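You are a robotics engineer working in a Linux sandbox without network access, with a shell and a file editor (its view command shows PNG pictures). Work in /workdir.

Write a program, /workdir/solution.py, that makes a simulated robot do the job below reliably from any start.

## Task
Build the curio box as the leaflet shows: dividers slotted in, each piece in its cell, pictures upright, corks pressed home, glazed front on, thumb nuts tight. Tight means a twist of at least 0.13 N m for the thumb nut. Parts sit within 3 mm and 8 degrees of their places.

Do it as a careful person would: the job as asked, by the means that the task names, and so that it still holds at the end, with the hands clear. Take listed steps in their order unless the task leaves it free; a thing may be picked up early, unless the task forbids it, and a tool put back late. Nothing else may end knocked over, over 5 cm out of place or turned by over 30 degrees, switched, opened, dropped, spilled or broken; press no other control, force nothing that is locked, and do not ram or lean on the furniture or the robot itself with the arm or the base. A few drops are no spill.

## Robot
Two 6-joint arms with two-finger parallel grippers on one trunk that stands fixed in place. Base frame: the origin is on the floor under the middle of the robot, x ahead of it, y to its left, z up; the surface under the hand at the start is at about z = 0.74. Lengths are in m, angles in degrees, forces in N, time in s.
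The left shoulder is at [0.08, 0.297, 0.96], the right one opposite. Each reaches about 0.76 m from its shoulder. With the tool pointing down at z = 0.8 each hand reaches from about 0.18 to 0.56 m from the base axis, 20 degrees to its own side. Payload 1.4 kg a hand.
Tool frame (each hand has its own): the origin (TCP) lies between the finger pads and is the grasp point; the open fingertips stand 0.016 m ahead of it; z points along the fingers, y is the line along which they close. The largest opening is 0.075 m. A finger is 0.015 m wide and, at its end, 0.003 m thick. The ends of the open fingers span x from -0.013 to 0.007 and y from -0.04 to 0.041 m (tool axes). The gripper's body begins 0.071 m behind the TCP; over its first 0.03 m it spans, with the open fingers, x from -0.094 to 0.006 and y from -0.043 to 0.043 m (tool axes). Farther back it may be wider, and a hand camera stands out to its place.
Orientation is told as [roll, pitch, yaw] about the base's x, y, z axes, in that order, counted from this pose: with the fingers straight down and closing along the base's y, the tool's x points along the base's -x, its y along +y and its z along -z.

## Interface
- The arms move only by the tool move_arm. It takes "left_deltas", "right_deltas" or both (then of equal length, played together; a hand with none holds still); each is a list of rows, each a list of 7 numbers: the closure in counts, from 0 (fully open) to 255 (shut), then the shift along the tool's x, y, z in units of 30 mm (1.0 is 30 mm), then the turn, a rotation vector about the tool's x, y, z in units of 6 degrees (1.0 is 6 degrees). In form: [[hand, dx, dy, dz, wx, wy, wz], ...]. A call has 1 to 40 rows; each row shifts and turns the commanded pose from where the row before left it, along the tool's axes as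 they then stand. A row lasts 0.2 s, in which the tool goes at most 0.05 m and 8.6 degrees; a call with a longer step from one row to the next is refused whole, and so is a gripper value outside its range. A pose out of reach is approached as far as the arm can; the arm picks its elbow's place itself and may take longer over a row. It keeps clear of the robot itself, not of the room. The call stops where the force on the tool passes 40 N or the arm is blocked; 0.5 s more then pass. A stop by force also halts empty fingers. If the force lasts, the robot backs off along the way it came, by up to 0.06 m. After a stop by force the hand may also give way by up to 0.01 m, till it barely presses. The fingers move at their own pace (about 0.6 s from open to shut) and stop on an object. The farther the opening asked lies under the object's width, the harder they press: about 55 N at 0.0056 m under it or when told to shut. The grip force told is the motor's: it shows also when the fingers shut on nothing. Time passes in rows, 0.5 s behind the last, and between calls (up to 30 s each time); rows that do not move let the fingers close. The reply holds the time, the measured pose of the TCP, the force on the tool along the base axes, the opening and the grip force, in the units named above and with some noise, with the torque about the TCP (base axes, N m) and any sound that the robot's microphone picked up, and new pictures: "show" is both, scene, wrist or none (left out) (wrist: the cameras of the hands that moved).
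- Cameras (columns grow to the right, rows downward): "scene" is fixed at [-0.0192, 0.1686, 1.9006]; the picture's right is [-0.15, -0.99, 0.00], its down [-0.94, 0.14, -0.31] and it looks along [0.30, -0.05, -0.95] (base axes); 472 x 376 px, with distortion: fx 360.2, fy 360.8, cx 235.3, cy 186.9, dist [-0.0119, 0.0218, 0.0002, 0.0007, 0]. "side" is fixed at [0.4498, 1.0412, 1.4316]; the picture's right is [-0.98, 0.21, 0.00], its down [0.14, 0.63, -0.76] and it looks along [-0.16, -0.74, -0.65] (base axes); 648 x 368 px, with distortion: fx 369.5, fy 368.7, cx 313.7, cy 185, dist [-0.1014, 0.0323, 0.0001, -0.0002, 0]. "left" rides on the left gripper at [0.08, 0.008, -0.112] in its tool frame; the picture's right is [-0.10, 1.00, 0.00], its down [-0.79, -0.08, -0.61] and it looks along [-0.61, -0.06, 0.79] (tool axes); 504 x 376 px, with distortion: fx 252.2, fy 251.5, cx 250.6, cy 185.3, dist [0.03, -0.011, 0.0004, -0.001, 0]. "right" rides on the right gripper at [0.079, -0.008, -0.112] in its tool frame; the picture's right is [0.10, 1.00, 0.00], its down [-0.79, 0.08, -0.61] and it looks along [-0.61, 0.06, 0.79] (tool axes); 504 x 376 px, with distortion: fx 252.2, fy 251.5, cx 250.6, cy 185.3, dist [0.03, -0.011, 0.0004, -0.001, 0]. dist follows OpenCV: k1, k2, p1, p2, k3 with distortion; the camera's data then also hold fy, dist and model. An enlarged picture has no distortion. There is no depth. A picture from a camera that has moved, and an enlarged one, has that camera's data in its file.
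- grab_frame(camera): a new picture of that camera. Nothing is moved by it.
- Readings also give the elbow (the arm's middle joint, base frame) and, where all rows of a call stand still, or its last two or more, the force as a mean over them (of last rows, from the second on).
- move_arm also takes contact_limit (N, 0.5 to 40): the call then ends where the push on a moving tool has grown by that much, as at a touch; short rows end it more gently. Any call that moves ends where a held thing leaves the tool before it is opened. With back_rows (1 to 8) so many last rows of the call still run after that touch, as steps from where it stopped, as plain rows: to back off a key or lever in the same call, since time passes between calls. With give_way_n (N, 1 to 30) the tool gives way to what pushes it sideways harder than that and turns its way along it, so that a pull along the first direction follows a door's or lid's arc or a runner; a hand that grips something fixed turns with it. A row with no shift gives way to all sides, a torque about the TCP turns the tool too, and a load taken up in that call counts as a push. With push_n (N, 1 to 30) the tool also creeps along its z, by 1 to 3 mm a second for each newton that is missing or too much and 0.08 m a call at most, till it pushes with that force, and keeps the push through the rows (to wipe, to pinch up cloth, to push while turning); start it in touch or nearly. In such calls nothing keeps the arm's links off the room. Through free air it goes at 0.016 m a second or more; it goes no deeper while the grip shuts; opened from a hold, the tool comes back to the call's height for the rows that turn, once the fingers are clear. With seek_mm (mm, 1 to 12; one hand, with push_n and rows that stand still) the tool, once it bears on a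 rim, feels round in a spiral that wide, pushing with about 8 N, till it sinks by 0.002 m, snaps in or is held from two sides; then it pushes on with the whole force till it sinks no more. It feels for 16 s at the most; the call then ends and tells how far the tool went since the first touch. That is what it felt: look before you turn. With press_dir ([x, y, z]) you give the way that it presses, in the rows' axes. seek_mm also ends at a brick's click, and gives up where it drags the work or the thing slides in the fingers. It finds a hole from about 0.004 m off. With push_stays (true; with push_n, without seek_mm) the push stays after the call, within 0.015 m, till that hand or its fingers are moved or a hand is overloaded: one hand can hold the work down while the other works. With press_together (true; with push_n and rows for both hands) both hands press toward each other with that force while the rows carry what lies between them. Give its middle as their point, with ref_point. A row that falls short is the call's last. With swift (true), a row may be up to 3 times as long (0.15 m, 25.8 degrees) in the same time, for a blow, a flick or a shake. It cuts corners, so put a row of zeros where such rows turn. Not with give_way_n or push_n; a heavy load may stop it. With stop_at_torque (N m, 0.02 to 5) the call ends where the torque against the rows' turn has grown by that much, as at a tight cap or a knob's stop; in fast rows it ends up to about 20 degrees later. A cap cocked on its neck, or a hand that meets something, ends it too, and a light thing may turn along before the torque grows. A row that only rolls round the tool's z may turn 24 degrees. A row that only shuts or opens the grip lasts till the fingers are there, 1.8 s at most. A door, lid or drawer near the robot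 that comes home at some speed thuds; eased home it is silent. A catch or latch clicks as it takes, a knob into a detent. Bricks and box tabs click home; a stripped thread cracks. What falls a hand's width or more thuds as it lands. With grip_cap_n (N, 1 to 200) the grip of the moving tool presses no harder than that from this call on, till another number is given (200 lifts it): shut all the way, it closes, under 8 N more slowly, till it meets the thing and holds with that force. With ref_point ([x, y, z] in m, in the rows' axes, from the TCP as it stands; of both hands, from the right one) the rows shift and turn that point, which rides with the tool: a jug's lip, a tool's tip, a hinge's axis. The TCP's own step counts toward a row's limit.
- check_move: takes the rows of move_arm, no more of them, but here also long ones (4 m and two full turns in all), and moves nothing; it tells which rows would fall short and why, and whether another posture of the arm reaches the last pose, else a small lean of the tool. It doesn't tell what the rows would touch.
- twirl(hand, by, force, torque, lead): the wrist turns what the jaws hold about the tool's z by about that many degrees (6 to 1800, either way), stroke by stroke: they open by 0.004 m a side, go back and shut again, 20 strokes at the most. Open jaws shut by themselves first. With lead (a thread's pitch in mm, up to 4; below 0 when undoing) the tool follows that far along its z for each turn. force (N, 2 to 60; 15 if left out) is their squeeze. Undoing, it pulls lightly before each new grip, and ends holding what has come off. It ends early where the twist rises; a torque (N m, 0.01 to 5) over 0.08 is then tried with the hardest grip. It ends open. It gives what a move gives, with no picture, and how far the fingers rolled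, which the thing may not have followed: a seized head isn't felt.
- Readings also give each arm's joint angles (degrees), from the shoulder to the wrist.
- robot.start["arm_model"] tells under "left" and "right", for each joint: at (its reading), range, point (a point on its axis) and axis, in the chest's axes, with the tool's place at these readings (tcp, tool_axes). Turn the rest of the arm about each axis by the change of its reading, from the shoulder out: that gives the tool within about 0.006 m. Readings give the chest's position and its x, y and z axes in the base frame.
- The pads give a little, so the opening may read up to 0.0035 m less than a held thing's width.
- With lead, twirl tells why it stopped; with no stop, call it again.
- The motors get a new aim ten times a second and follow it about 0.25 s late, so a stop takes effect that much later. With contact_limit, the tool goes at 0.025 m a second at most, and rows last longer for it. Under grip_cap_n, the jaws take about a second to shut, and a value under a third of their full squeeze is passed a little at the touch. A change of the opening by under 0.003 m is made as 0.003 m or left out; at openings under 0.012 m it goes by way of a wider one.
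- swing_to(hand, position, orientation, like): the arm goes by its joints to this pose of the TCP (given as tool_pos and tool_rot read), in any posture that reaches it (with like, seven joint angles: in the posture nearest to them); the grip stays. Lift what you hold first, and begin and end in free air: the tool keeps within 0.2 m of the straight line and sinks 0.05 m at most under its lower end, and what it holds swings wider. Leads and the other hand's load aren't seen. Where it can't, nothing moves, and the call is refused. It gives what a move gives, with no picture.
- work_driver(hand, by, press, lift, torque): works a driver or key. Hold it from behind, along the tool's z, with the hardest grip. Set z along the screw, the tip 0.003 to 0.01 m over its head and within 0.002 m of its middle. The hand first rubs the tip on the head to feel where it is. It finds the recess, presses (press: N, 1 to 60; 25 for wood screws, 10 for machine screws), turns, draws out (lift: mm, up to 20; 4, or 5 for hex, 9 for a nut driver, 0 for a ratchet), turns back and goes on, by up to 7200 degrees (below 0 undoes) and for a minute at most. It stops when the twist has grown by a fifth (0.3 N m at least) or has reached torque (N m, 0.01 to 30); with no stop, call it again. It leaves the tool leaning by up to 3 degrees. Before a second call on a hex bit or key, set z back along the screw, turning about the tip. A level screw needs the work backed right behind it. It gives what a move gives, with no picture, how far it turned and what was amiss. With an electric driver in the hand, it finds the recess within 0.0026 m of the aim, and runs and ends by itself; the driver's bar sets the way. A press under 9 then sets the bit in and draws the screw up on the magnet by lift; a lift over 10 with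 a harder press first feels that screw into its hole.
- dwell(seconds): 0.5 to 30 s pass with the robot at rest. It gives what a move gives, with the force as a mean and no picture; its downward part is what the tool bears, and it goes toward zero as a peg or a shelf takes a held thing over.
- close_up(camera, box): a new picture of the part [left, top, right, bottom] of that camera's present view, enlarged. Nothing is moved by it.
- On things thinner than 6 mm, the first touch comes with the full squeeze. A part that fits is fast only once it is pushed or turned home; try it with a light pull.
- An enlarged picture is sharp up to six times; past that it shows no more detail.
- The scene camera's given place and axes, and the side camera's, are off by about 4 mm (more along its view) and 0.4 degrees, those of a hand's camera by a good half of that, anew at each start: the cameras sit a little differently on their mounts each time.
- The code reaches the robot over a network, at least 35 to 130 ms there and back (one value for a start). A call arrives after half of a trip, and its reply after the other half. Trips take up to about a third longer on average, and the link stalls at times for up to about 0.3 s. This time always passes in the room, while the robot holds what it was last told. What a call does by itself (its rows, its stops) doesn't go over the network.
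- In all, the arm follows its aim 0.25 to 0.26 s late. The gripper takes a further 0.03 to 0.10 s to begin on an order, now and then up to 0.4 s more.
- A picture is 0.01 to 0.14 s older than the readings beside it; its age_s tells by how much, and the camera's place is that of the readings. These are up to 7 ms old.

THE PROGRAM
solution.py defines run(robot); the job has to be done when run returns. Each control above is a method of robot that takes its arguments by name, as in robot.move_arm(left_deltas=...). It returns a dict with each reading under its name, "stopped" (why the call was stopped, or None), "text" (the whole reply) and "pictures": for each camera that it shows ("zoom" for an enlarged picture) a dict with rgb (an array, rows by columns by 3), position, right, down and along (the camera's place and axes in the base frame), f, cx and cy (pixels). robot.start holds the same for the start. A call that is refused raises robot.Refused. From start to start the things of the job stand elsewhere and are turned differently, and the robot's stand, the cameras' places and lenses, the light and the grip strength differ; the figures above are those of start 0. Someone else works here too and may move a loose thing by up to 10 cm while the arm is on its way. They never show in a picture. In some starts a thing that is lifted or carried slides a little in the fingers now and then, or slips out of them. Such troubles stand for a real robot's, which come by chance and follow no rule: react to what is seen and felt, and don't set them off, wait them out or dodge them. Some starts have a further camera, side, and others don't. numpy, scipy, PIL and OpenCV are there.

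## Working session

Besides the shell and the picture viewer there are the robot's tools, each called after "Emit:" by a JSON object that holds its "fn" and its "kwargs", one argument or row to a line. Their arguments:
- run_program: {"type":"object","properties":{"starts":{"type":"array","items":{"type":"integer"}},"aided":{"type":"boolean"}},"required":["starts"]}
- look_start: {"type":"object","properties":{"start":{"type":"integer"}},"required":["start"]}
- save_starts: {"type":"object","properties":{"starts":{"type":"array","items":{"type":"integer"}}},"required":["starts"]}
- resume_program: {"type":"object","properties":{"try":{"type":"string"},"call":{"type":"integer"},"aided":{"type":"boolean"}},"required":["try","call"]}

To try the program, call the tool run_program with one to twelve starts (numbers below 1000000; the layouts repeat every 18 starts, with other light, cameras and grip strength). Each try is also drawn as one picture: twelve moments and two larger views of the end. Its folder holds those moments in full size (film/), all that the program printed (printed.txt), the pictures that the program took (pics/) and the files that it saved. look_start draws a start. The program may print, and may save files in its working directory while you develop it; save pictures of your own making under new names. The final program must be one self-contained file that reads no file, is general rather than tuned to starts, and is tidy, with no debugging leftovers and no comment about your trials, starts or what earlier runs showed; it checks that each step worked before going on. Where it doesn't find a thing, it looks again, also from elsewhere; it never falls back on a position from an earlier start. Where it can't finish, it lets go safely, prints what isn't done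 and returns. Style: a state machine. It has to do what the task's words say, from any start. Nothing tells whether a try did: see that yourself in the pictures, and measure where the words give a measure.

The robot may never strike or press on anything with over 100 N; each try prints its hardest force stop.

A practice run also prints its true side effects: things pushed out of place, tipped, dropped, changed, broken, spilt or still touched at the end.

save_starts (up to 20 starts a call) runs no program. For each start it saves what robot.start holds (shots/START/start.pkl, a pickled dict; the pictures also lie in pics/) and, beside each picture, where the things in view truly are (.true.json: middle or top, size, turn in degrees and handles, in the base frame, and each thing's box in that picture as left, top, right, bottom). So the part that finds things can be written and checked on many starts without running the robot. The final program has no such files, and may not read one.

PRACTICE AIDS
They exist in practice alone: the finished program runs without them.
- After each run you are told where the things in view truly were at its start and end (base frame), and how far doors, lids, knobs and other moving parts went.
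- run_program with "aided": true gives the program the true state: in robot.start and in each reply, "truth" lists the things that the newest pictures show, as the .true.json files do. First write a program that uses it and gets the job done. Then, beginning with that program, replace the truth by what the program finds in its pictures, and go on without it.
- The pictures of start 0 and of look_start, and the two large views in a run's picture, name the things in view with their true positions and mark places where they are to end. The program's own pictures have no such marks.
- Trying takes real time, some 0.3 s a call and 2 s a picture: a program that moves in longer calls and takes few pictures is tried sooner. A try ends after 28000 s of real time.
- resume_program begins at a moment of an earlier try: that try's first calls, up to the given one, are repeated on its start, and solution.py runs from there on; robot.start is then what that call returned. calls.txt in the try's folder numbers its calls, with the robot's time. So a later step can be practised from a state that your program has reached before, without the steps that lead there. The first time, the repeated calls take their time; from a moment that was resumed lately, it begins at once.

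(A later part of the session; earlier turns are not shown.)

```bash
cd /workdir; cat src/p7*.py src/p8*.py
```

```text
# ---------------------------------------------------------------------------------------------
# Finding things on the mat

BENCH = np.array([[0.12, -0.66], [0.88, 0.84]])
HALF_TURN = np.arange(18) * 10 * DEG


def tint(colour, mat=MAT):
    """How a colour differs from the mat's: two shares of hue and a lesser one of brightness."""
    r, g, b = np.moveaxis(np.log((colour + 25.0) / (np.asarray(mat) + 25.0)), -1, 0)
    return np.stack([r - g, b - g, 0.4 * (r + g + b) / 3], -1).astype(np.float32)


def mat_colour(colours):
    """Of the hues that many of these colours have, the greenest is the mat's."""
    colours = colours[colours.max(-1) > 60]
    if len(colours) < 100:
        return np.array(MAT, float)
    hues = np.clip(np.round(tint(colours)[:, :2] / 0.01), -60, 60).astype(int) + 60
    counts = cv2.GaussianBlur(np.histogram2d(*hues.T, bins=np.arange(122))[0], (0, 0), 1.5)
    modes = np.argwhere((counts == cv2.dilate(counts, np.ones((7, 7)))) & (counts > 0.2 * counts.max()))
    return np.median(colours[norm(hues - modes[modes.sum(1).argmin()]) < 4], axis=0)


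class Overview:
    """The tints that one camera sees over a part of the table, as a map in the plane of the small parts."""
    CELL, LEVEL = 1.5 * MM, TABLE_Z + 12 * MM

    def __init__(self, pictures, area, hiding=()):
        self.pictures, self.eye = pictures, pictures[0].pose[:3, 3]
        x, y = np.meshgrid(*(np.arange(low, high, self.CELL) for low, high in area.T), indexing="ij")
        self.points = np.dstack([x, y, 0 * x + self.LEVEL])
        whole = pictures[0].sample(pictures[0].pixels(self.points))
        self.seen, colour = pictures[0].inside(pictures[0].pixels(self.points)), whole.copy()
        for tile in pictures[1:]:
            pixels = tile.pixels(self.points)
            inside = tile.inside(pixels, 1) & self.seen
            if inside.sum() > 100:
                values = tile.sample(pixels)[inside]
                colour[inside] = values * np.median((whole[inside] + 1) / (values + 1), axis=0)
        self.hide(hiding)
        tints = tint(colour * MAT / mat_colour(colour[self.seen][::5]))
        plain = (self.seen & (norm(tints[..., :2]) < 0.06) & (abs(tints[..., 2]) < 0.2)).astype(np.float32)
        sums = cv2.blur(np.dstack([tints * plain[..., None], plain]), (75, 75))
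        self.tints = tints - sums[..., :3] / (sums[..., 3:] + 0.03)
        self.bare = self.seen & (norm(self.tints * [1, 1, 0.4]) < 0.07)

    def outline(self):
        """Points around the mat."""
        patches = np.argwhere(cv2.erode(self.bare.astype(np.uint8), np.ones((13, 13))))
        if len(patches) < 100:
            raise Trouble("the mat isn't seen")
        return self.points[tuple(cv2.convexHull(patches.astype(np.int32))[:, 0].T)]

    def keep_to(self, outline):
        """Leaves out what lies beyond an outline, and returns its inside."""
        inside = cv2.fillConvexPoly(np.zeros(self.seen.shape, np.uint8), self.cell(outline)[:, ::-1].astype(np.int32), 1)
        self.seen &= cv2.dilate(inside, np.ones((13, 13))) > 0
        return inside

    def hide(self, bodies, margin=2):
        """Leaves out what these bodies cover."""
        covered = np.zeros(self.seen.shape, np.uint8)
        for corners in (apply(pose, solid.corners()) for pose, solids in bodies for solid in solids):
            reach = (self.LEVEL - self.eye[2]) / np.minimum(corners[:, 2:] - self.eye[2], -5 * MM)
            cells = self.cell(self.eye + (corners - self.eye) * reach)
            cv2.fillConvexPoly(covered, cv2.convexHull(cells[:, ::-1].astype(np.int32)), 1)
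        self.seen = self.seen & (cv2.dilate(covered, np.ones((2 * margin + 1,) * 2)) == 0)

    def cell(self, points):
        return np.round((points[..., :2] - self.points[0, 0, :2]) / self.CELL).astype(int)

    def share(self, mask, point):
        """How much of a small patch around the point, as the camera sees it, the mask holds."""
        i, j = np.clip(self.cell(self.eye + (point - self.eye) * (self.LEVEL - self.eye[2]) / (point - self.eye)[2]),
                       4, np.subtract(mask.shape, 5))
        return mask[i - 4:i + 5, j - 4:j + 5].mean()

    def render(self, pose, solids, step):
        """The model's tints on a patch of the map, where it covers it, and the patch's first cell."""
        corners = apply(pose, np.vstack([solid.corners() for solid in solids]))
        cells = self.cell(self.eye + (corners - self.eye) * (self.LEVEL - self.eye[2]) / (corners[:, 2:] - self.eye[2]))
        first = cells.min(0) - 3 * step
        x, y = np.meshgrid(*(self.points[0, 0, k] + np.arange(first[k], cells[:, k].max() + 4 * step, step) * self.CELL
                             for k in range(2)), indexing="ij")
        rays = np.c_[x.ravel(), y.ravel(), 0 * x.ravel() + self.LEVEL] - self.eye
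        colour = cast([(pose, solids)], self.eye, rays)[0].reshape(*x.shape, 3)
        cover = cv2.dilate(np.isfinite(colour[..., 0]).astype(np.float32), np.ones((5, 5)))
        return cv2.GaussianBlur(np.nan_to_num(tint(colour)), (0, 0), 0.6), cover, first

    def match(self, pose, solids, reach, step=1):
        """Slides the model up to `reach`. Gives its best likeness to the map, up to 1, and its pose there."""
        (model, cover, first), slide = self.render(pose, solids, step), int(reach / self.CELL / step)
        rows, columns = (first[k] + np.arange(-slide, model.shape[k] + slide) * step for k in range(2))
        i, j = np.ix_(np.clip(rows, 0, self.seen.shape[0] - 1), np.clip(columns, 0, self.seen.shape[1] - 1))
        known = (self.seen[i, j] & (i == rows[:, None]) & (j == columns)).astype(np.float32)
        tints = self.tints[i, j] * known[..., None]
        if solids is LEAFLET:
            tints, model = (known * ~self.bare[i, j])[..., None], np.minimum(norm(model) / 0.1, 1)[..., None]
        common, own, other = (cv2.matchTemplate(a, b, cv2.TM_CCORR) for a, b in (
            (tints, model), (0.3 + 0.7 * known, (model**2).sum(-1)), ((tints**2).sum(-1), cover)))
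        likeness = 2 * common / (own + other + 1e-6)
        best = np.array(np.unravel_index(likeness.argmax(), likeness.shape))
        return float(likeness.max()), shifted(pose, np.r_[(best - slide) * step * self.CELL, 0])

    def best(self, poses, solids, reach, step=1):
        return max((self.match(pose, solids, reach, step) for pose in poses), key=lambda match: match[0])

    def find_large(self, solids, turns):
        """The likeness and the pose of a large thing, which may also stand the other way round."""
        middle = self.points.mean((0, 1))
        pose = self.best([on_table(*middle[:2], yaw) for yaw in turns], solids, 0.75, 4)[1]
        flips = (0, np.pi) if np.ptp(turns) > 2 else (0,)
        pose = self.best([pose @ at(yaw=flip + a * DEG) for flip in flips for a in (-4, 0, 4)], solids, 0.05, 3)[1]
        return self.best([pose @ at(yaw=a * DEG) for a in (-2, -1, 0, 1, 2)], solids, 0.012, 2)

    def find_small(self, models):
        """For each spot on the mat that is as large as a part, the likeness and the pose of each model."""
        foreign = ~self.bare & self.seen
        foreign = cv2.morphologyEx(foreign.astype(np.uint8), cv2.MORPH_CLOSE, np.ones((3, 3)))
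        depth = cv2.GaussianBlur(cv2.distanceTransform(foreign, cv2.DIST_L2, 5), (0, 0), 2) * self.CELL
        spots = []
        for i, j in np.argwhere((depth > 3.5 * MM) & (depth == cv2.dilate(depth, np.ones((15, 15))))):
            here, spot = on_table(*self.points[i, j, :2]), {}
            for name, solids in models.items():
                spot[name] = self.match(here, solids, 12 * MM)
                if "block" in name and depth[i, j] > 7 * MM and spot[name][0] > 0.4:
                    pose = self.best([spot[name][1] @ at(yaw=a) for a in ROUND[:12]], solids, 5 * MM)[1]
                    spot[name] = self.best([pose @ at(yaw=a * DEG) for a in range(-6, 7, 3)], solids, 3 * MM)
            spots.append((*max(spot.values(), key=lambda match: match[0]), spot))
        spots.sort(key=lambda spot: -spot[0])
        return [spot for k, (likeness, pose, spot) in enumerate(spots)
                if likeness > 0.55 and all(gap_xy(pose, better[1]) > 19 * MM for better in spots[:k])]


def scan(robot, whole, area):
    """The scene camera's picture, followed by close-ups that cover the area at about a pixel a millimetre."""
    x, y = np.meshgrid(*(np.arange(low, high, 0.02) for low, high in area.T))
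    points = np.c_[x.ravel(), y.ravel(), 0 * x.ravel() + TABLE_Z]
    pixels = whole.pixels(points)
    pixels = pixels[whole.inside(pixels)]
    size = whole.size / np.clip(norm(points.mean(0) - whole.pose[:3, 3]) / whole.focal[0] / MM, 1, 6)
    pictures = [whole]
    if len(pixels):
        low, span = pixels.min(0), np.ptp(pixels, axis=0)
        counts = np.maximum(np.ceil(span / (0.92 * size)), 1)
        for index in np.unique(np.minimum((pixels - low) // ((span + 1) / counts), counts - 1), axis=0):
            corner = np.clip(low + (index + 0.5) * span / counts - size / 2, 0, whole.size - size)
            pictures.append(enlarged(robot, "scene", whole, corner, corner + size))
    return pictures


def read_block(picture, pose, name):
    """Which way the drawing on a block's top lies: how well it matches at best, and the block's pose for that."""
    drawing = np.array([[float(digit) for digit in row] for row in DRAWINGS[name.split()[0]].split()], np.float32)
    drawing = cv2.resize(drawing, None, fx=2, fy=2, interpolation=cv2.INTER_CUBIC)
    x, y = np.meshgrid(np.arange(-14.5, 15) * 1.25, np.arange(18.5, -19, -1) * 1.25)
    options = []
    for turn in np.add.outer([0, 90, 180, 270], [-6, 0, 6]).ravel() * DEG:
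        turned = pose @ at(yaw=turn)
        blue = picture.sample(picture.pixels(apply(turned, np.dstack([x, y, 0 * x + 26]) * MM)))[..., 2]
        likeness = cv2.matchTemplate(cv2.GaussianBlur(blue, (0, 0), 0.7), drawing, cv2.TM_CCOEFF_NORMED)
        row, column = np.unravel_index(likeness.argmax(), likeness.shape)
        options.append((float(likeness.max()), turned @ at((column - 5) * 1.25 * MM, (5 - row) * 1.25 * MM)))
    return max(options, key=lambda option: option[0])


# ---------------------------------------------------------------------------------------------
# What is known of the bench

class Bench:
    """The poses of the case, the rack, the leaflet and the parts, and the ways to measure them."""

    def __init__(self, robot):
        self.robot, self.parts = robot, kit()
        self.case = self.rack = self.leaflet = self.mat = self.spaces = self.unseen = None
        self.fix, self.empty = np.eye(4), []

    def missing(self):
        return [part for part in self.parts if part.pose is None]

    def others(self, but=None):
        return [part for part in self.parts if part is not but and part.pose is not None]

    def bodies(self, but=None):
        return [(self.case, CASE), (self.rack, RACK)] + [(part.pose, part.bulk) for part in self.others(but)]

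    def terrain(self, but=None):
        if self.leaflet is None:
            return Terrain([], on_table(0.8, 0), 0.9)
        return Terrain(self.bodies(but), self.leaflet, max(self.mat[:, 0].max(), self.leaflet[0, 3] + 0.19) + 0.01)

    def marks(self):
        """The case with the large parts that are built in."""
        return CASE + [Posed(part.goal, solid) for part in self.parts if part.placed and not part.small
                       for solid in part.solids]

    def in_case(self, pose):
        return (np.abs((inv(self.case) @ pose)[:2, 3]) < [0.135, 0.072]).all()

    def in_rack(self, pose):
        return (np.abs((inv(self.rack) @ pose)[:2, 3]) < [0.15, 0.048]).all()

    def move_case(self, pose):
        for part in self.others() if self.case is not None else ():
            if self.in_case(part.pose):
                part.pose = pose @ inv(self.case) @ part.pose
        self.case = pose

    def move_rack(self, pose):
        if self.rack is None:
            for part, (_, (x, y)) in zip(self.parts, RACK_SLOTS):
                part.pose = pose @ at(x * MM, y * MM, 5 * MM)
        else:
            for part in self.others():
                if part.kind == "divider" and self.in_rack(part.pose):
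                    part.pose = pose @ inv(self.rack) @ part.pose
        self.rack = pose

    def move_all(self, change):
        """Corrects all that the scene camera has told."""
        self.fix, self.case, self.rack, self.leaflet = (change @ pose for pose in (self.fix, self.case, self.rack, self.leaflet))
        self.mat, self.spaces, self.unseen = (apply(change, points) for points in (self.mat, self.spaces, self.unseen))
        for part in self.others():
            part.pose = change @ part.pose

    def scene(self):
        picture = Picture(self.robot.grab_frame(camera="scene")["pictures"]["scene"])
        picture.pose = self.fix @ picture.told
        return picture

    def find_case(self, whole, hiding):
        """Finds the case in the scene picture. The first time, its size also tells the camera's true height."""
        view = Overview([whole], BENCH, hiding)
        view.keep_to(view.outline())
        contents = [Posed(part.goal, solid) for part in self.parts if part.placed and part.small for solid in part.solids]
        likeness, pose = view.find_large(self.marks() + contents, HALF_TURN if self.case is None else [yaw_of(self.case)])
        zoom = close_up(self.robot, "scene", whole, apply(pose, block_hull((-160, 160), (-95, 95), (0, 60)).corners()))
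        fit = Fit([zoom], pose, self.marks(), [TABLE, (pose, contents)],
                  [0.005, 0.005, 0.01 if self.case is None else 1e-4, 1e-3, 1e-3, 0.03], reach=12)
        note("find_case", likeness, fit.score, inv(pose) @ fit.pose, inv(pose if self.case is None else self.case) @ fit.pose)  #D
        if likeness < 0.5 or fit.score < 0.35:
            raise Trouble("the case isn't found")
        if self.case is None:
            self.fix = levelled(fit.pose) @ inv(fit.pose)
            whole.pose = self.fix @ whole.told
        self.move_case(levelled(fit.pose))

    def survey(self, arms):
        """Finds everything that the scene camera shows."""
        whole, hiding = self.scene(), [PLATE] + [arm_body(arm) for arm in arms]
        self.find_case(whole, hiding)
        view = Overview(scan(self.robot, whole, BENCH), BENCH, hiding)
        self.mat = view.outline()
        inland = cv2.erode(view.keep_to(self.mat), np.ones((21, 21)), borderValue=0) > 0
        self.spaces = view.points[::20, ::20][inland[::20, ::20]]
        view.hide([(self.case, self.marks())])
        likeness, rack = view.find_large(FULL_RACK, HALF_TURN if self.rack is None else [yaw_of(self.rack)])
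        if likeness < 0.5:
            raise Trouble("the rack isn't found")
        self.move_rack(rack)
        view.hide([(rack, FULL_RACK)], 3)
        front = next(part for part in self.parts if part.kind == "front")
        if not front.placed:
            likeness, pose = view.find_large(FRONT, HALF_TURN)
            front.pose = pose if likeness > 0.5 else None
            view.hide([(pose, FRONT_PANE)] * (likeness > 0.5), 3)
        if self.leaflet is None:
            self.leaflet = view.find_large(LEAFLET, [0.0])[1]
        view.hide([(self.leaflet, LEAFLET)], 3)
        self.unseen = view.points[::10, ::10][(inland & ~view.seen)[::10, ::10]]
        self.assign(view, [part for part in self.parts if part.small and not part.placed])

    def assign(self, view, parts):
        """Shares out the spots in a view among these parts. A part whose place is hidden stays where it was."""
        spots = [spot for spot in view.find_small({part.name: part.solids for part in parts})
                 if all(gap_xy(pose, max(spot.values(), key=lambda match: match[0])[1]) > 0.012 for pose in self.empty)]
        scores = np.full((len(parts), len(spots) + len(parts)), 0.58)
        for row, part in zip(scores, parts):
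            row[:len(spots)] = [likeness + 0.06 * (part.pose is not None and gap_xy(part.pose, pose) < 0.02)
                                for likeness, pose in (spot[part.name] for spot in spots)]
        for part, column in zip(parts, linear_sum_assignment(scores, maximize=True)[1]):
            if column < len(spots):
                part.pose = spots[column][part.name][1]
                if part.kind == "block":
                    picture = min(view.pictures[1:] or view.pictures,
                                  key=lambda tile: np.abs(tile.pixels(part.pose[:3, 3]) / tile.size - 0.5).max())
                    part.pose = read_block(picture, part.pose, part.name)[1]
            elif part.pose is not None and view.share(view.seen, apply(part.pose, part.middle)) > 0.7:
                part.pose = None
        note("assign", len(spots), [p.name for p in parts if p.pose is None], np.sort(scores.max(1))[:3])  #D

    def disturbed(self):
        """Whether the scene picture shows bare mat where something should be."""
        view = Overview([self.scene()], BENCH)
        points = [apply(part.pose, part.middle) for part in self.others() if part.small]
        points += [apply(self.case, [x, y, 0.02]) for x in (-0.12, 0.12) for y in (-0.055, 0.055)]
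        points += [apply(self.rack, [x, y, 0.012]) for x in (-0.135, 0.135) for y in (-0.03, 0.03)]
        points += [apply(part.pose, [x, y, 0.006]) for part in self.others() if part.kind == "front"
                   for x in (-0.133, 0.133) for y in (-0.07, 0.07)]
        shares = [view.share(view.bare, point) for point in points]
        if max(shares) > 0.4: note("disturbed", max(shares), points[int(np.argmax(shares))] / MM)  #D
        return max(shares) > 0.65

    def sight(self, arm, hiding=()):
        """A picture of the hand's camera and the tool's pose, both set right by the case that the picture shows."""
        picture = arm.picture()
        scenery = [TABLE, arm.hand(), *hiding] + [(part.pose, part.bulk) for part in self.parts if part.placed and part.small]
        best = None
        for reach in (9, 26):
            fit = Fit([picture], self.case, self.marks(), scenery, np.array([0.004] * 3 + [0.01] * 3) * reach / 9,
                      axes=arm.pose, reach=reach, rounds=(4, 3, 2, 2))
            best = fit if best is None or fit.score > best.score + 0.05 else best
            if best.score > 0.55:
                break
        self.score = best.score, best.count  #D
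        if best.score < 0.45: keep("sight", picture, best, scenery)  #D
        if best.score < 0.3:
            raise Trouble("the hand's camera doesn't show the case where it was")
        fix = self.case @ inv(best.pose)
        picture.pose = fix @ picture.pose
        return picture, fix @ arm.pose

    def follow_case(self, arm, tool, share=1.0):
        """Moves the case toward where the arm's readings put it, given the tool's pose from a sight."""
        self.move_case(blend(self.case, levelled(frame(self.case[:3, :3], (arm.pose @ inv(tool) @ self.case)[:3, 3])), share))

    def close_fit(self, arm, picture, tool, part, pose, sigma, axes=None, scenery=(), depths=(-4, -2, 2, 4)):
        """Fits a small part to a close-up. `sigma` holds in the tool's axes unless others are given."""
        zoom = close_up(self.robot, arm.side, picture, part.around(pose, 1.3))
        middle, scenery = apply(pose, part.middle), [arm.hand(tool, 1.0), *scenery]
        variants = [shifted(pose, unit(middle - zoom.pose[:3, 3]) * depth * MM) for depth in depths]
        fit = Fit([zoom], pose, part.bulk, scenery, sigma, axes=frame(tool[:3, :3] if axes is None else axes, middle),
                  reach=24, blind=True, rounds=(5, 4, 3, 2), variants=variants)
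        keep("close", zoom, fit, scenery, fit.score < 0.5)  #D
        return fit

    def locate(self, arm, part):
        """Measures a part under the hand. Returns the part that it turns out to be, or None where there is none."""
        picture = arm.picture()
        if part.small:
            view = Overview([picture], part.pose[:2, 3] + np.array([[-0.09], [0.09]]), [arm.hand()])
            rivals = [rival for rival in self.parts if rival.kind == part.kind and not rival.placed]
            matches = {rival: view.match(part.pose, rival.solids, 0.016) for rival in [part] + rivals}
            note("  locate", part.name, {r.name: m[0] for r, m in matches.items()}, inv(part.pose) @ matches[part][1])  #D
            if matches[part][0] < 0.6: keep("locate", picture)  #D
            if max(likeness for likeness, _ in matches.values()) < 0.5:
                return None
            if part.kind == "block":
                zoom = close_up(self.robot, arm.side, picture, part.around(matches[part][1], 1.6))
                matches = {rival: read_block(zoom, matches[part][1], rival.name) for rival in rivals}
                note("  read", {r.name: m[0] for r, m in matches.items()}, inv(part.pose) @ matches[part][1])  #D
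                if max(likeness for likeness, _ in matches.values()) < 0.5:
                    return None
            found = max(matches, key=lambda rival: matches[rival][0] + 0.03 * (rival is part))
            part.pose, found.pose = found.pose, matches[found][1]
            part = found
        elif part.kind == "divider" and self.in_rack(part.pose):
            stock = [Posed(inv(self.rack) @ other.pose, solid) for other in self.others()
                     if other.kind == "divider" and self.in_rack(other.pose) for solid in other.solids]
            fit = Fit([picture], self.rack, RACK + stock, [TABLE, arm.hand()], [0.008, 0.008, 0.001, 0.002, 0.002, 0.03], reach=16)
            note("  rack", fit.score, fit.count, inv(self.rack) @ fit.pose)  #D
            keep("rack", picture, fit, [TABLE, arm.hand()], fit.score < 0.6)  #D
            if fit.score < 0.35:
                return None
            self.move_rack(fit.pose)
        yaw = 1e-4 if part.turns is ROUND else 0.03
        scenery = [TABLE, arm.hand()] + self.bodies(part)
        fit = Fit([picture], part.pose, part.solids, scenery,
                  [0.002 if part.kind == "divider" else 0.006, 0.006, 0.001, 0.002, 0.002, yaw], reach=16 if part.kind == "front" else 6)
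        note("  hover", fit.score, fit.count, inv(part.pose) @ fit.pose)  #D
        keep("hover", picture, fit, scenery, fit.score < 0.5)  #D
        if fit.score > 0.4:
            part.pose = fit.pose
        elif not part.small:
            return None
        if part.small:
            fit = self.close_fit(arm, picture, arm.pose, part, part.pose, [0.003] * 3 + [0.002, 0.002, yaw], np.eye(3))
            note("  close", fit.score, fit.count, inv(part.pose) @ fit.pose)  #D
            if fit.score > 0.5:
                part.pose = fit.pose
        return part

    def in_place(self, arm, part):
        """Where the hand's camera shows a part that should be in its place; None where it doesn't show it there."""
        picture, tool = self.sight(arm)
        goal = self.case @ part.goal
        if part.small:
            fit = self.close_fit(arm, picture, tool, part, goal, [0.002] * 3 + [0.02, 0.02, 0.02 if part.kind == "block" else 1e-4],
                                 np.eye(3), self.bodies(part), ())
        else:
            scenery = [TABLE, arm.hand(tool)] + self.bodies(part)
            fit = Fit([picture], goal, part.solids, scenery, [0.001, 0.001, 0.003, 0.01, 0.02, 0.005], reach=5)
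            keep("check", picture, fit, scenery, fit.score < 0.5)  #D
        note("  offset", fit.score, fit.count, inv(goal) @ fit.pose, self.score)  #D
        return fit.pose if fit.score > 0.3 else None

    def blind_spots(self):
        """Groups of points on the free mat that the scene camera hasn't shown, the largest first."""
        terrain = self.terrain()
        points, groups = np.array([point for point in self.unseen if terrain.clearance(point[None] - 8 * MM * UP, 4)]), []
        while len(points) > 3:
            near = norm(points[:, None] - points) < 0.09
            near = near[near.sum(1).argmax()]
            groups.append(points[near][::1 + near.sum() // 12])
            points = points[~near]
        return groups

    def stages(self, part):
        """Places to put a part down on its way: free slots for a short divider, free spots on the mat for a small part."""
        if part.name == "short divider":
            return [self.case @ twin.goal for twin in self.parts if twin.name == part.name and twin is not part
                    and not any(gap_xy(other.pose, self.case @ twin.goal) < 0.01 for other in self.others() if other.name == part.name)]
        terrain, spots = self.terrain(), []
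        disc = np.array([[r * np.cos(a), r * np.sin(a), 0.002] for r in (0.008, 0.02, 0.032) for a in ROUND])
        for x, y, _ in sorted(self.spaces, key=lambda space: norm(space[:2] - [0.33, 0])) if part.small else ():
            if len(spots) < 20 and terrain.clearance(apply(on_table(x, y), disc), 7):
                spots.append(on_table(x, y))
        return [spot @ at(yaw=yaw) for spot in spots for yaw in (ROUND[::2] if part.kind == "block" else [0])]
```

```bash
cd /workdir; cat src/p9*.py src/pa*.py
```

```text
# ---------------------------------------------------------------------------------------------
# Feeding a held part into its place

class Insertion:
    """Guides a held part by sight. Poses called `relative` are told from the part's goal.

    For a large part, the other arm is the `helper`: its camera shows from the side how the part hangs in the fingers.
    """

    def __init__(self, bench, arm, helper, part, held, goal):
        self.bench, self.arm, self.helper, self.part, self.held, self.goal = bench, arm, helper, part, held, goal
        self.depth, self.bias, self.tool = part.entry - part.goal[2, 3], np.zeros(6), arm.pose

    def tool_at(self, relative):
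        return self.goal @ relative @ inv(self.held)

    def helper_pose(self, terrain):
        """The pose from which the other hand has the best view of the part, clear of the working arm."""
        arm, helper, part = self.arm, self.helper, self.part
        busy = cKDTree(np.vstack([body_points(arm, arm.angles(self.tool_at(at(z=z)))) for z in (0, 0.04, 0.09)]))
        marks = apply(raised(self.goal, self.depth), part.outline[::1 + len(part.outline) // 60])
        holder = (self.tool_at(at(z=self.depth)), arm.hand()[1] + [WRIST, CAMERA])
        face = self.goal[:3, 1] if part.kind == "divider" else UP
        options = []
        for yaw, lean, distance, row in itertools.product(np.arange(0, 131, 15) * np.sign(SHOULDER[arm.side][1]),
                                                          (0, 12, 24, 36, 48), (0.29, 0.33, 0.38), (-0.15, -0.36)):
            pose = looking_at(helper, marks.mean(0), pointing(yaw * DEG, lean * DEG), distance, row)
            q, camera = helper.angles(pose), pose @ helper.calibration.mounts[helper.side]
            if slack(q) < 6 * DEG or camera[0, 3] < 0.15:
                continue
            body = body_points(helper, q)
            if terrain.clearance(body - UP * 0.02, 12) and busy.query(body[::3])[0].min() > 0.055:
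                local, rays = apply(inv(camera), marks), marks - camera[:3, 3]
                seen = np.mean((np.abs(local[:, :2] / local[:, 2:]) < [0.93, 0.7]).all(1)
                               & (cast([holder, helper.hand(pose)], camera[:3, 3], rays)[1] > 1))
                options.append((seen**2 * min(abs(unit(rays.mean(0)) @ face), 0.55) / distance**0.5, pose))
        note("helper", len(options), max([o[0] for o in options] + [0]))  #D
        return max(options, key=lambda option: option[0])[1] if options else None

    def look(self, wide=False):
        """The part's relative pose."""
        picture, self.tool = self.bench.sight(self.arm, [(self.arm.pose @ self.held, self.part.bulk)])
        if not self.part.small:
            self.fit_large(picture, wide)
        elif wide:
            pose = self.tool @ self.held
            fit = self.bench.close_fit(self.arm, picture, self.tool, self.part, pose, [0.002, 0.0005, 0.002, 0.01, 0.03, 0.01])
            note("  in hand", fit.score, inv(self.tool) @ fit.pose @ inv(self.held))  #D
            if fit.score > 0.6 and np.abs(apply(fit.pose, self.part.points) - apply(pose, self.part.points)).max() > 1.2 * MM:
                self.held = inv(self.tool) @ fit.pose
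        relative = inv(self.goal) @ self.tool @ self.held
        note("  look", relative, self.bench.score, self.arm.force)  #D
        return relative

    def fit_large(self, picture, wide):
        """Measures how a large part hangs in the fingers."""
        bench, part, tool = self.bench, self.part, self.tool
        pictures, holder = [picture], (tool, self.arm.hand()[1] + [CAMERA])
        scenery = [TABLE, (bench.case, bench.marks()), holder]
        if self.helper:
            side, stand = bench.sight(self.helper, [holder, (tool @ self.held, part.bulk)])
            pictures.insert(0, close_up(bench.robot, self.helper.side, side, part.around(tool @ self.held, [1.1, 1.1, 1.4])))
            scenery.append(self.helper.hand(stand))
        variants = [tool @ frame(rot_y(a * DEG)) @ self.held for a in (-12, -9, -6, -4, -2, 2, 4, 6, 9, 12)]
        fit = Fit(pictures, tool @ self.held, part.solids, scenery, [0.004, 0.001, 0.004, 0.01, 0.05, 0.005], axes=tool,
                  reach=14 if wide else 0, rounds=(6, 4, 3, 2, 2), blind=part.kind == "divider", variants=variants)
        note("  large", fit.score, fit.count, inv(tool) @ fit.pose @ inv(self.held))  #D
        if wide or fit.score < 0.5: keep("large", pictures[0], fit, scenery)  #D
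        if fit.score > 0.4:
            self.held = inv(tool) @ fit.pose

    def align(self, wanted, probes, tolerance):
        """Comes down again and again, learning the arm's error, till the probes are where `wanted` puts them."""
        self.arm.line(raised(self.tool_at(wanted), 0.009))
        for gain in (1.0, 0.8, 0.6, 0.5, 0.5, 0.4, 0.4, 0.4):
            self.arm.come_down(self.tool_at(wanted), self.bias)
            reached = self.look()
            if (np.abs(apply(reached, probes) - apply(wanted, probes)) < np.multiply(tolerance, MM)).all():
                break
            self.bias += (self.arm.angles(self.tool_at(wanted)) - self.arm.angles(self.tool)) * gain

    def command(self, poses):
        self.arm.send([self.arm.biased(self.tool_at(relative), self.bias) for relative in poses])

    def drop_in(self):
        """Lowers the part straight into its seat, feeling round where it bears on the rim. Tells whether it is in."""
        arm, kind = self.arm, self.part.kind
        probes = np.array([(x, y, 0) for x, y in {"front": STUDS, "block": [(-15, -20), (15, 20)]}.get(kind, [(0, 0)])]) * MM
        self.align(at(z=self.depth + 3 * MM), probes, (0.45, 0.45, 2) if len(probes) == 1 else (0.65, 0.65, 2.5))
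        arm.sink(8 * MM)
        for radius in (2, 3.2, 4.5, None):
            if apply(self.look(), probes)[:, 2].max() < max(self.depth - 2 * MM, self.depth / 2):
                break
            if radius is None:
                return False
            arm.wiggle(radius * MM)
        arm.sink(self.depth, 4)
        for _ in range(3):
            arm.wiggle(2 * MM, 1)
            if apply(self.look(), probes)[:, 2].max() < 1.5 * MM + 0.5 * MM * (kind == "front"):
                return True
            arm.sink(3 * MM)
        return False

    def slot_in(self):
        """Feeds a divider in, first the end near the hand, then the other one. Tells whether it is down."""
        grip, half = inv(self.held), self.part.points[:, 0].max()
        end = np.sign(grip[0, 3] if abs(grip[0, 3]) > 0.012 else grip[0, 0])
        ends = np.array([[end * half, 0, 0], [-end * half, 0, 0]])

        def posed(back, aside, height, rise, swing=0.0):
            """The near end drawn back, aside and over the rim; the far end higher and swung aside (all in mm)."""
            turn = rot_z(-end * swing * MM / 2 / half) @ rot_y(end * rise * MM / 2 / half)
            return at(end * (half - back * MM), aside * MM, self.depth + height * MM) @ frame(turn) @ at(-end * half)

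        def heights():
            return (apply(self.look(), ends)[:, 2] - self.depth) / MM

        def to_and_fro(amount):
            return amount * np.array([1, 1, -1, -1, 1, 1, -1, -1, 0])

        self.align(posed(1, 0, 3, 7), ends, [(0.9, 0.35, 2), (3, 0.9, 3)])
        self.command([posed(1, 0, height, 7) for height in (0, -2, -4)])
        for amount in (3, 4.5, 6, None):
            if heights()[0] < -1.5:
                break
            if amount is None:
                return False
            self.command([posed(1, aside, -4, 7) for aside in to_and_fro(amount)])
        self.command([posed(back, 0, -5, rise) for back, rise in ((-2, 7), (-3, 5), (-3, 2), (-3, 0), (-3, -2))])
        for amount in (4, 7, 10, 13, None):
            now = heights()
            if now[1] < -1.5:
                break
            if amount is None:
                return False
            self.command([posed(-3, 0, -5, -2, swing) for swing in to_and_fro(amount)])
        for _ in range(8):
            self.command([posed(0, 0, height, 0) for height in np.linspace(now.mean(), now.mean() - 12, 4)[1:]])
            before, now = now, heights()
            if now.mean() > before.mean() - 2:
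                if now.max() < 4 - self.depth / MM:
                    return True
                self.arm.wiggle(2 * MM)
        return False


# ---------------------------------------------------------------------------------------------
# Pressing a cork and screwing a nut

def press_cork(bench, arm, target):
    """Presses with the shut fingertips, which `target` sets on the cork. Tells whether the cork has gone home."""
    bias = np.zeros(6)
    arm.line(raised(target, 0.016))
    for gain in (1.0, 0.7, 0.5):
        arm.come_down(raised(target, 0.005), bias)
        bias += (arm.angles(raised(target, 0.005)) - arm.angles(bench.sight(arm)[1])) * gain

    def height_under(*forces):
        arm.send([arm.leaning(arm.angles(target) + bias, FINGERTIP, -UP * force) for force in forces], pause=2)
        tool = bench.sight(arm)[1]
        note("  press", forces[-1], (apply(inv(target), apply(tool, FINGERTIP)) - FINGERTIP) / MM, (apply(tool, FINGERTIP)[2] - TABLE_Z) / MM, arm.force, bench.score, true_of("cork", tool))  #D
        return (apply(tool, FINGERTIP)[2] - TABLE_Z) / MM

    snaps, before = arm.heard, height_under(0, 3, 6, 8)
    arm.send([arm.leaning(arm.angles(target) + bias, FINGERTIP, -UP * force) for force in (12, 16, 20, 23, 26, 28)], pause=3)
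    note("  pressed", arm.force)  #D
    after = height_under(22, 16, 10, 6)
    arm.line(raised(target, 0.01), raised(target, HOVER))
    note("  snaps", arm.heard - snaps)  #D
    return arm.heard > snaps or after < min(before - 0.9, CORK_HOME + 17.5) or after < CORK_HOME + 16.6


class Screwing:
    """Screws a nut down in strokes. Each goes clockwise through `angle` from the tool's pose `start`."""
    PITCH, NEAR, STEP, TIGHT = 0.8, 1.4, 6 * DEG, 0.2

    def __init__(self, bench, arm, nut, grip):
        cost, start, self.angle = stroke(arm, nut.pose, grip, bench.terrain(nut))
        note("  stroke", cost, self.angle / DEG, inv(start) @ arm.pose)  #D
        if cost == np.inf:
            raise Trouble("there is no room to turn it")
        self.bench, self.arm, self.nut, self.start = bench, arm, nut, inv(nut.pose) @ start
        self.height, self.bias, self.free = NUT_CAUGHT, np.zeros(6), []

    def nut_at(self, lift=0.0):
        return raised(self.bench.case @ self.nut.goal, (self.height + lift - NUT_CAUGHT) * MM)

    def tool_at(self, angle, lift=0.0):
        return self.nut_at(lift) @ at(yaw=-angle) @ self.start

    def arc(self, first, last, lift, bias):
        angles = np.linspace(first, last, int(abs(last - first) / (8 * DEG)) + 2)[1:]
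        return [self.arm.biased(self.tool_at(angle, lift), bias) for angle in angles]

    def back(self):
        """Opens the jaws and turns back."""
        self.arm.jaws(NUT_OPENING)
        self.arm.send(self.arc(self.angle, 0, 2, self.bias) + self.arc(0, 0, 0, self.bias))

    def measure(self):
        """Measures the nut's height and how far the open jaws are off it. Tells whether the nut is seen on its stud."""
        bench, arm = self.bench, self.arm
        picture, tool = bench.sight(arm)
        fit = bench.close_fit(arm, picture, tool, self.nut, self.nut_at(), [0.0005, 0.0005, 0.003] + [0.002] * 3, np.eye(3), depths=())
        note("  nut", self.height, (fit.pose[2, 3] - TABLE_Z) / MM, fit.score, inv(self.nut_at()) @ fit.pose, "tool", inv(self.tool_at(0)) @ tool, bench.score)  #D
        seen = fit.score > 0.45 and gap_xy(fit.pose, self.nut_at()) < 2.5 * MM
        if seen:
            self.height = np.clip((self.height + (fit.pose[2, 3] - TABLE_Z) / MM) / 2, NUT_SEATED - 0.5, NUT_CAUGHT + 0.5)
        self.bias += (arm.angles(self.tool_at(0)) - arm.angles(tool)) * 0.5
        lack = inv(tool) @ self.tool_at(0)
        bench.follow_case(arm, tool, 0.3)
        if norm(lack[:3, 3]) > 3 * MM:
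            arm.nudge(arm.pose @ lack)
        return seen

    def turn(self):
        """One stroke with the hardest grip, in small steps once the nut is nearly down. Tells whether it is tight."""
        arm, twists = self.arm, []
        arm.jaws(0, grip_cap_n=200)
        if not 14 * MM < arm.width < 22 * MM:
            raise Trouble("the jaws have missed the nut")
        steps = int(self.angle / self.STEP) if self.height < NUT_SEATED + self.NEAR else 2
        for first, last in itertools.pairwise(np.linspace(0, self.angle, steps + 1)):
            arm.send(self.arc(first, last, -2, 0))
            twists.append(arm.torque[2])
            if steps > 2 and len(twists) > 1 and np.mean(twists[-2:]) > np.median(self.free or [0.06]) + self.TIGHT:
                note("  tight", np.array(twists) * 100, self.free)  #D
                return True
        note("  twists", np.array(twists) * 100, arm.force, arm.width / MM)  #D
        self.free += twists * (steps == 2)
        self.height = max(self.height - self.PITCH * self.angle / (2 * np.pi), NUT_SEATED - 0.5)
        return False
```

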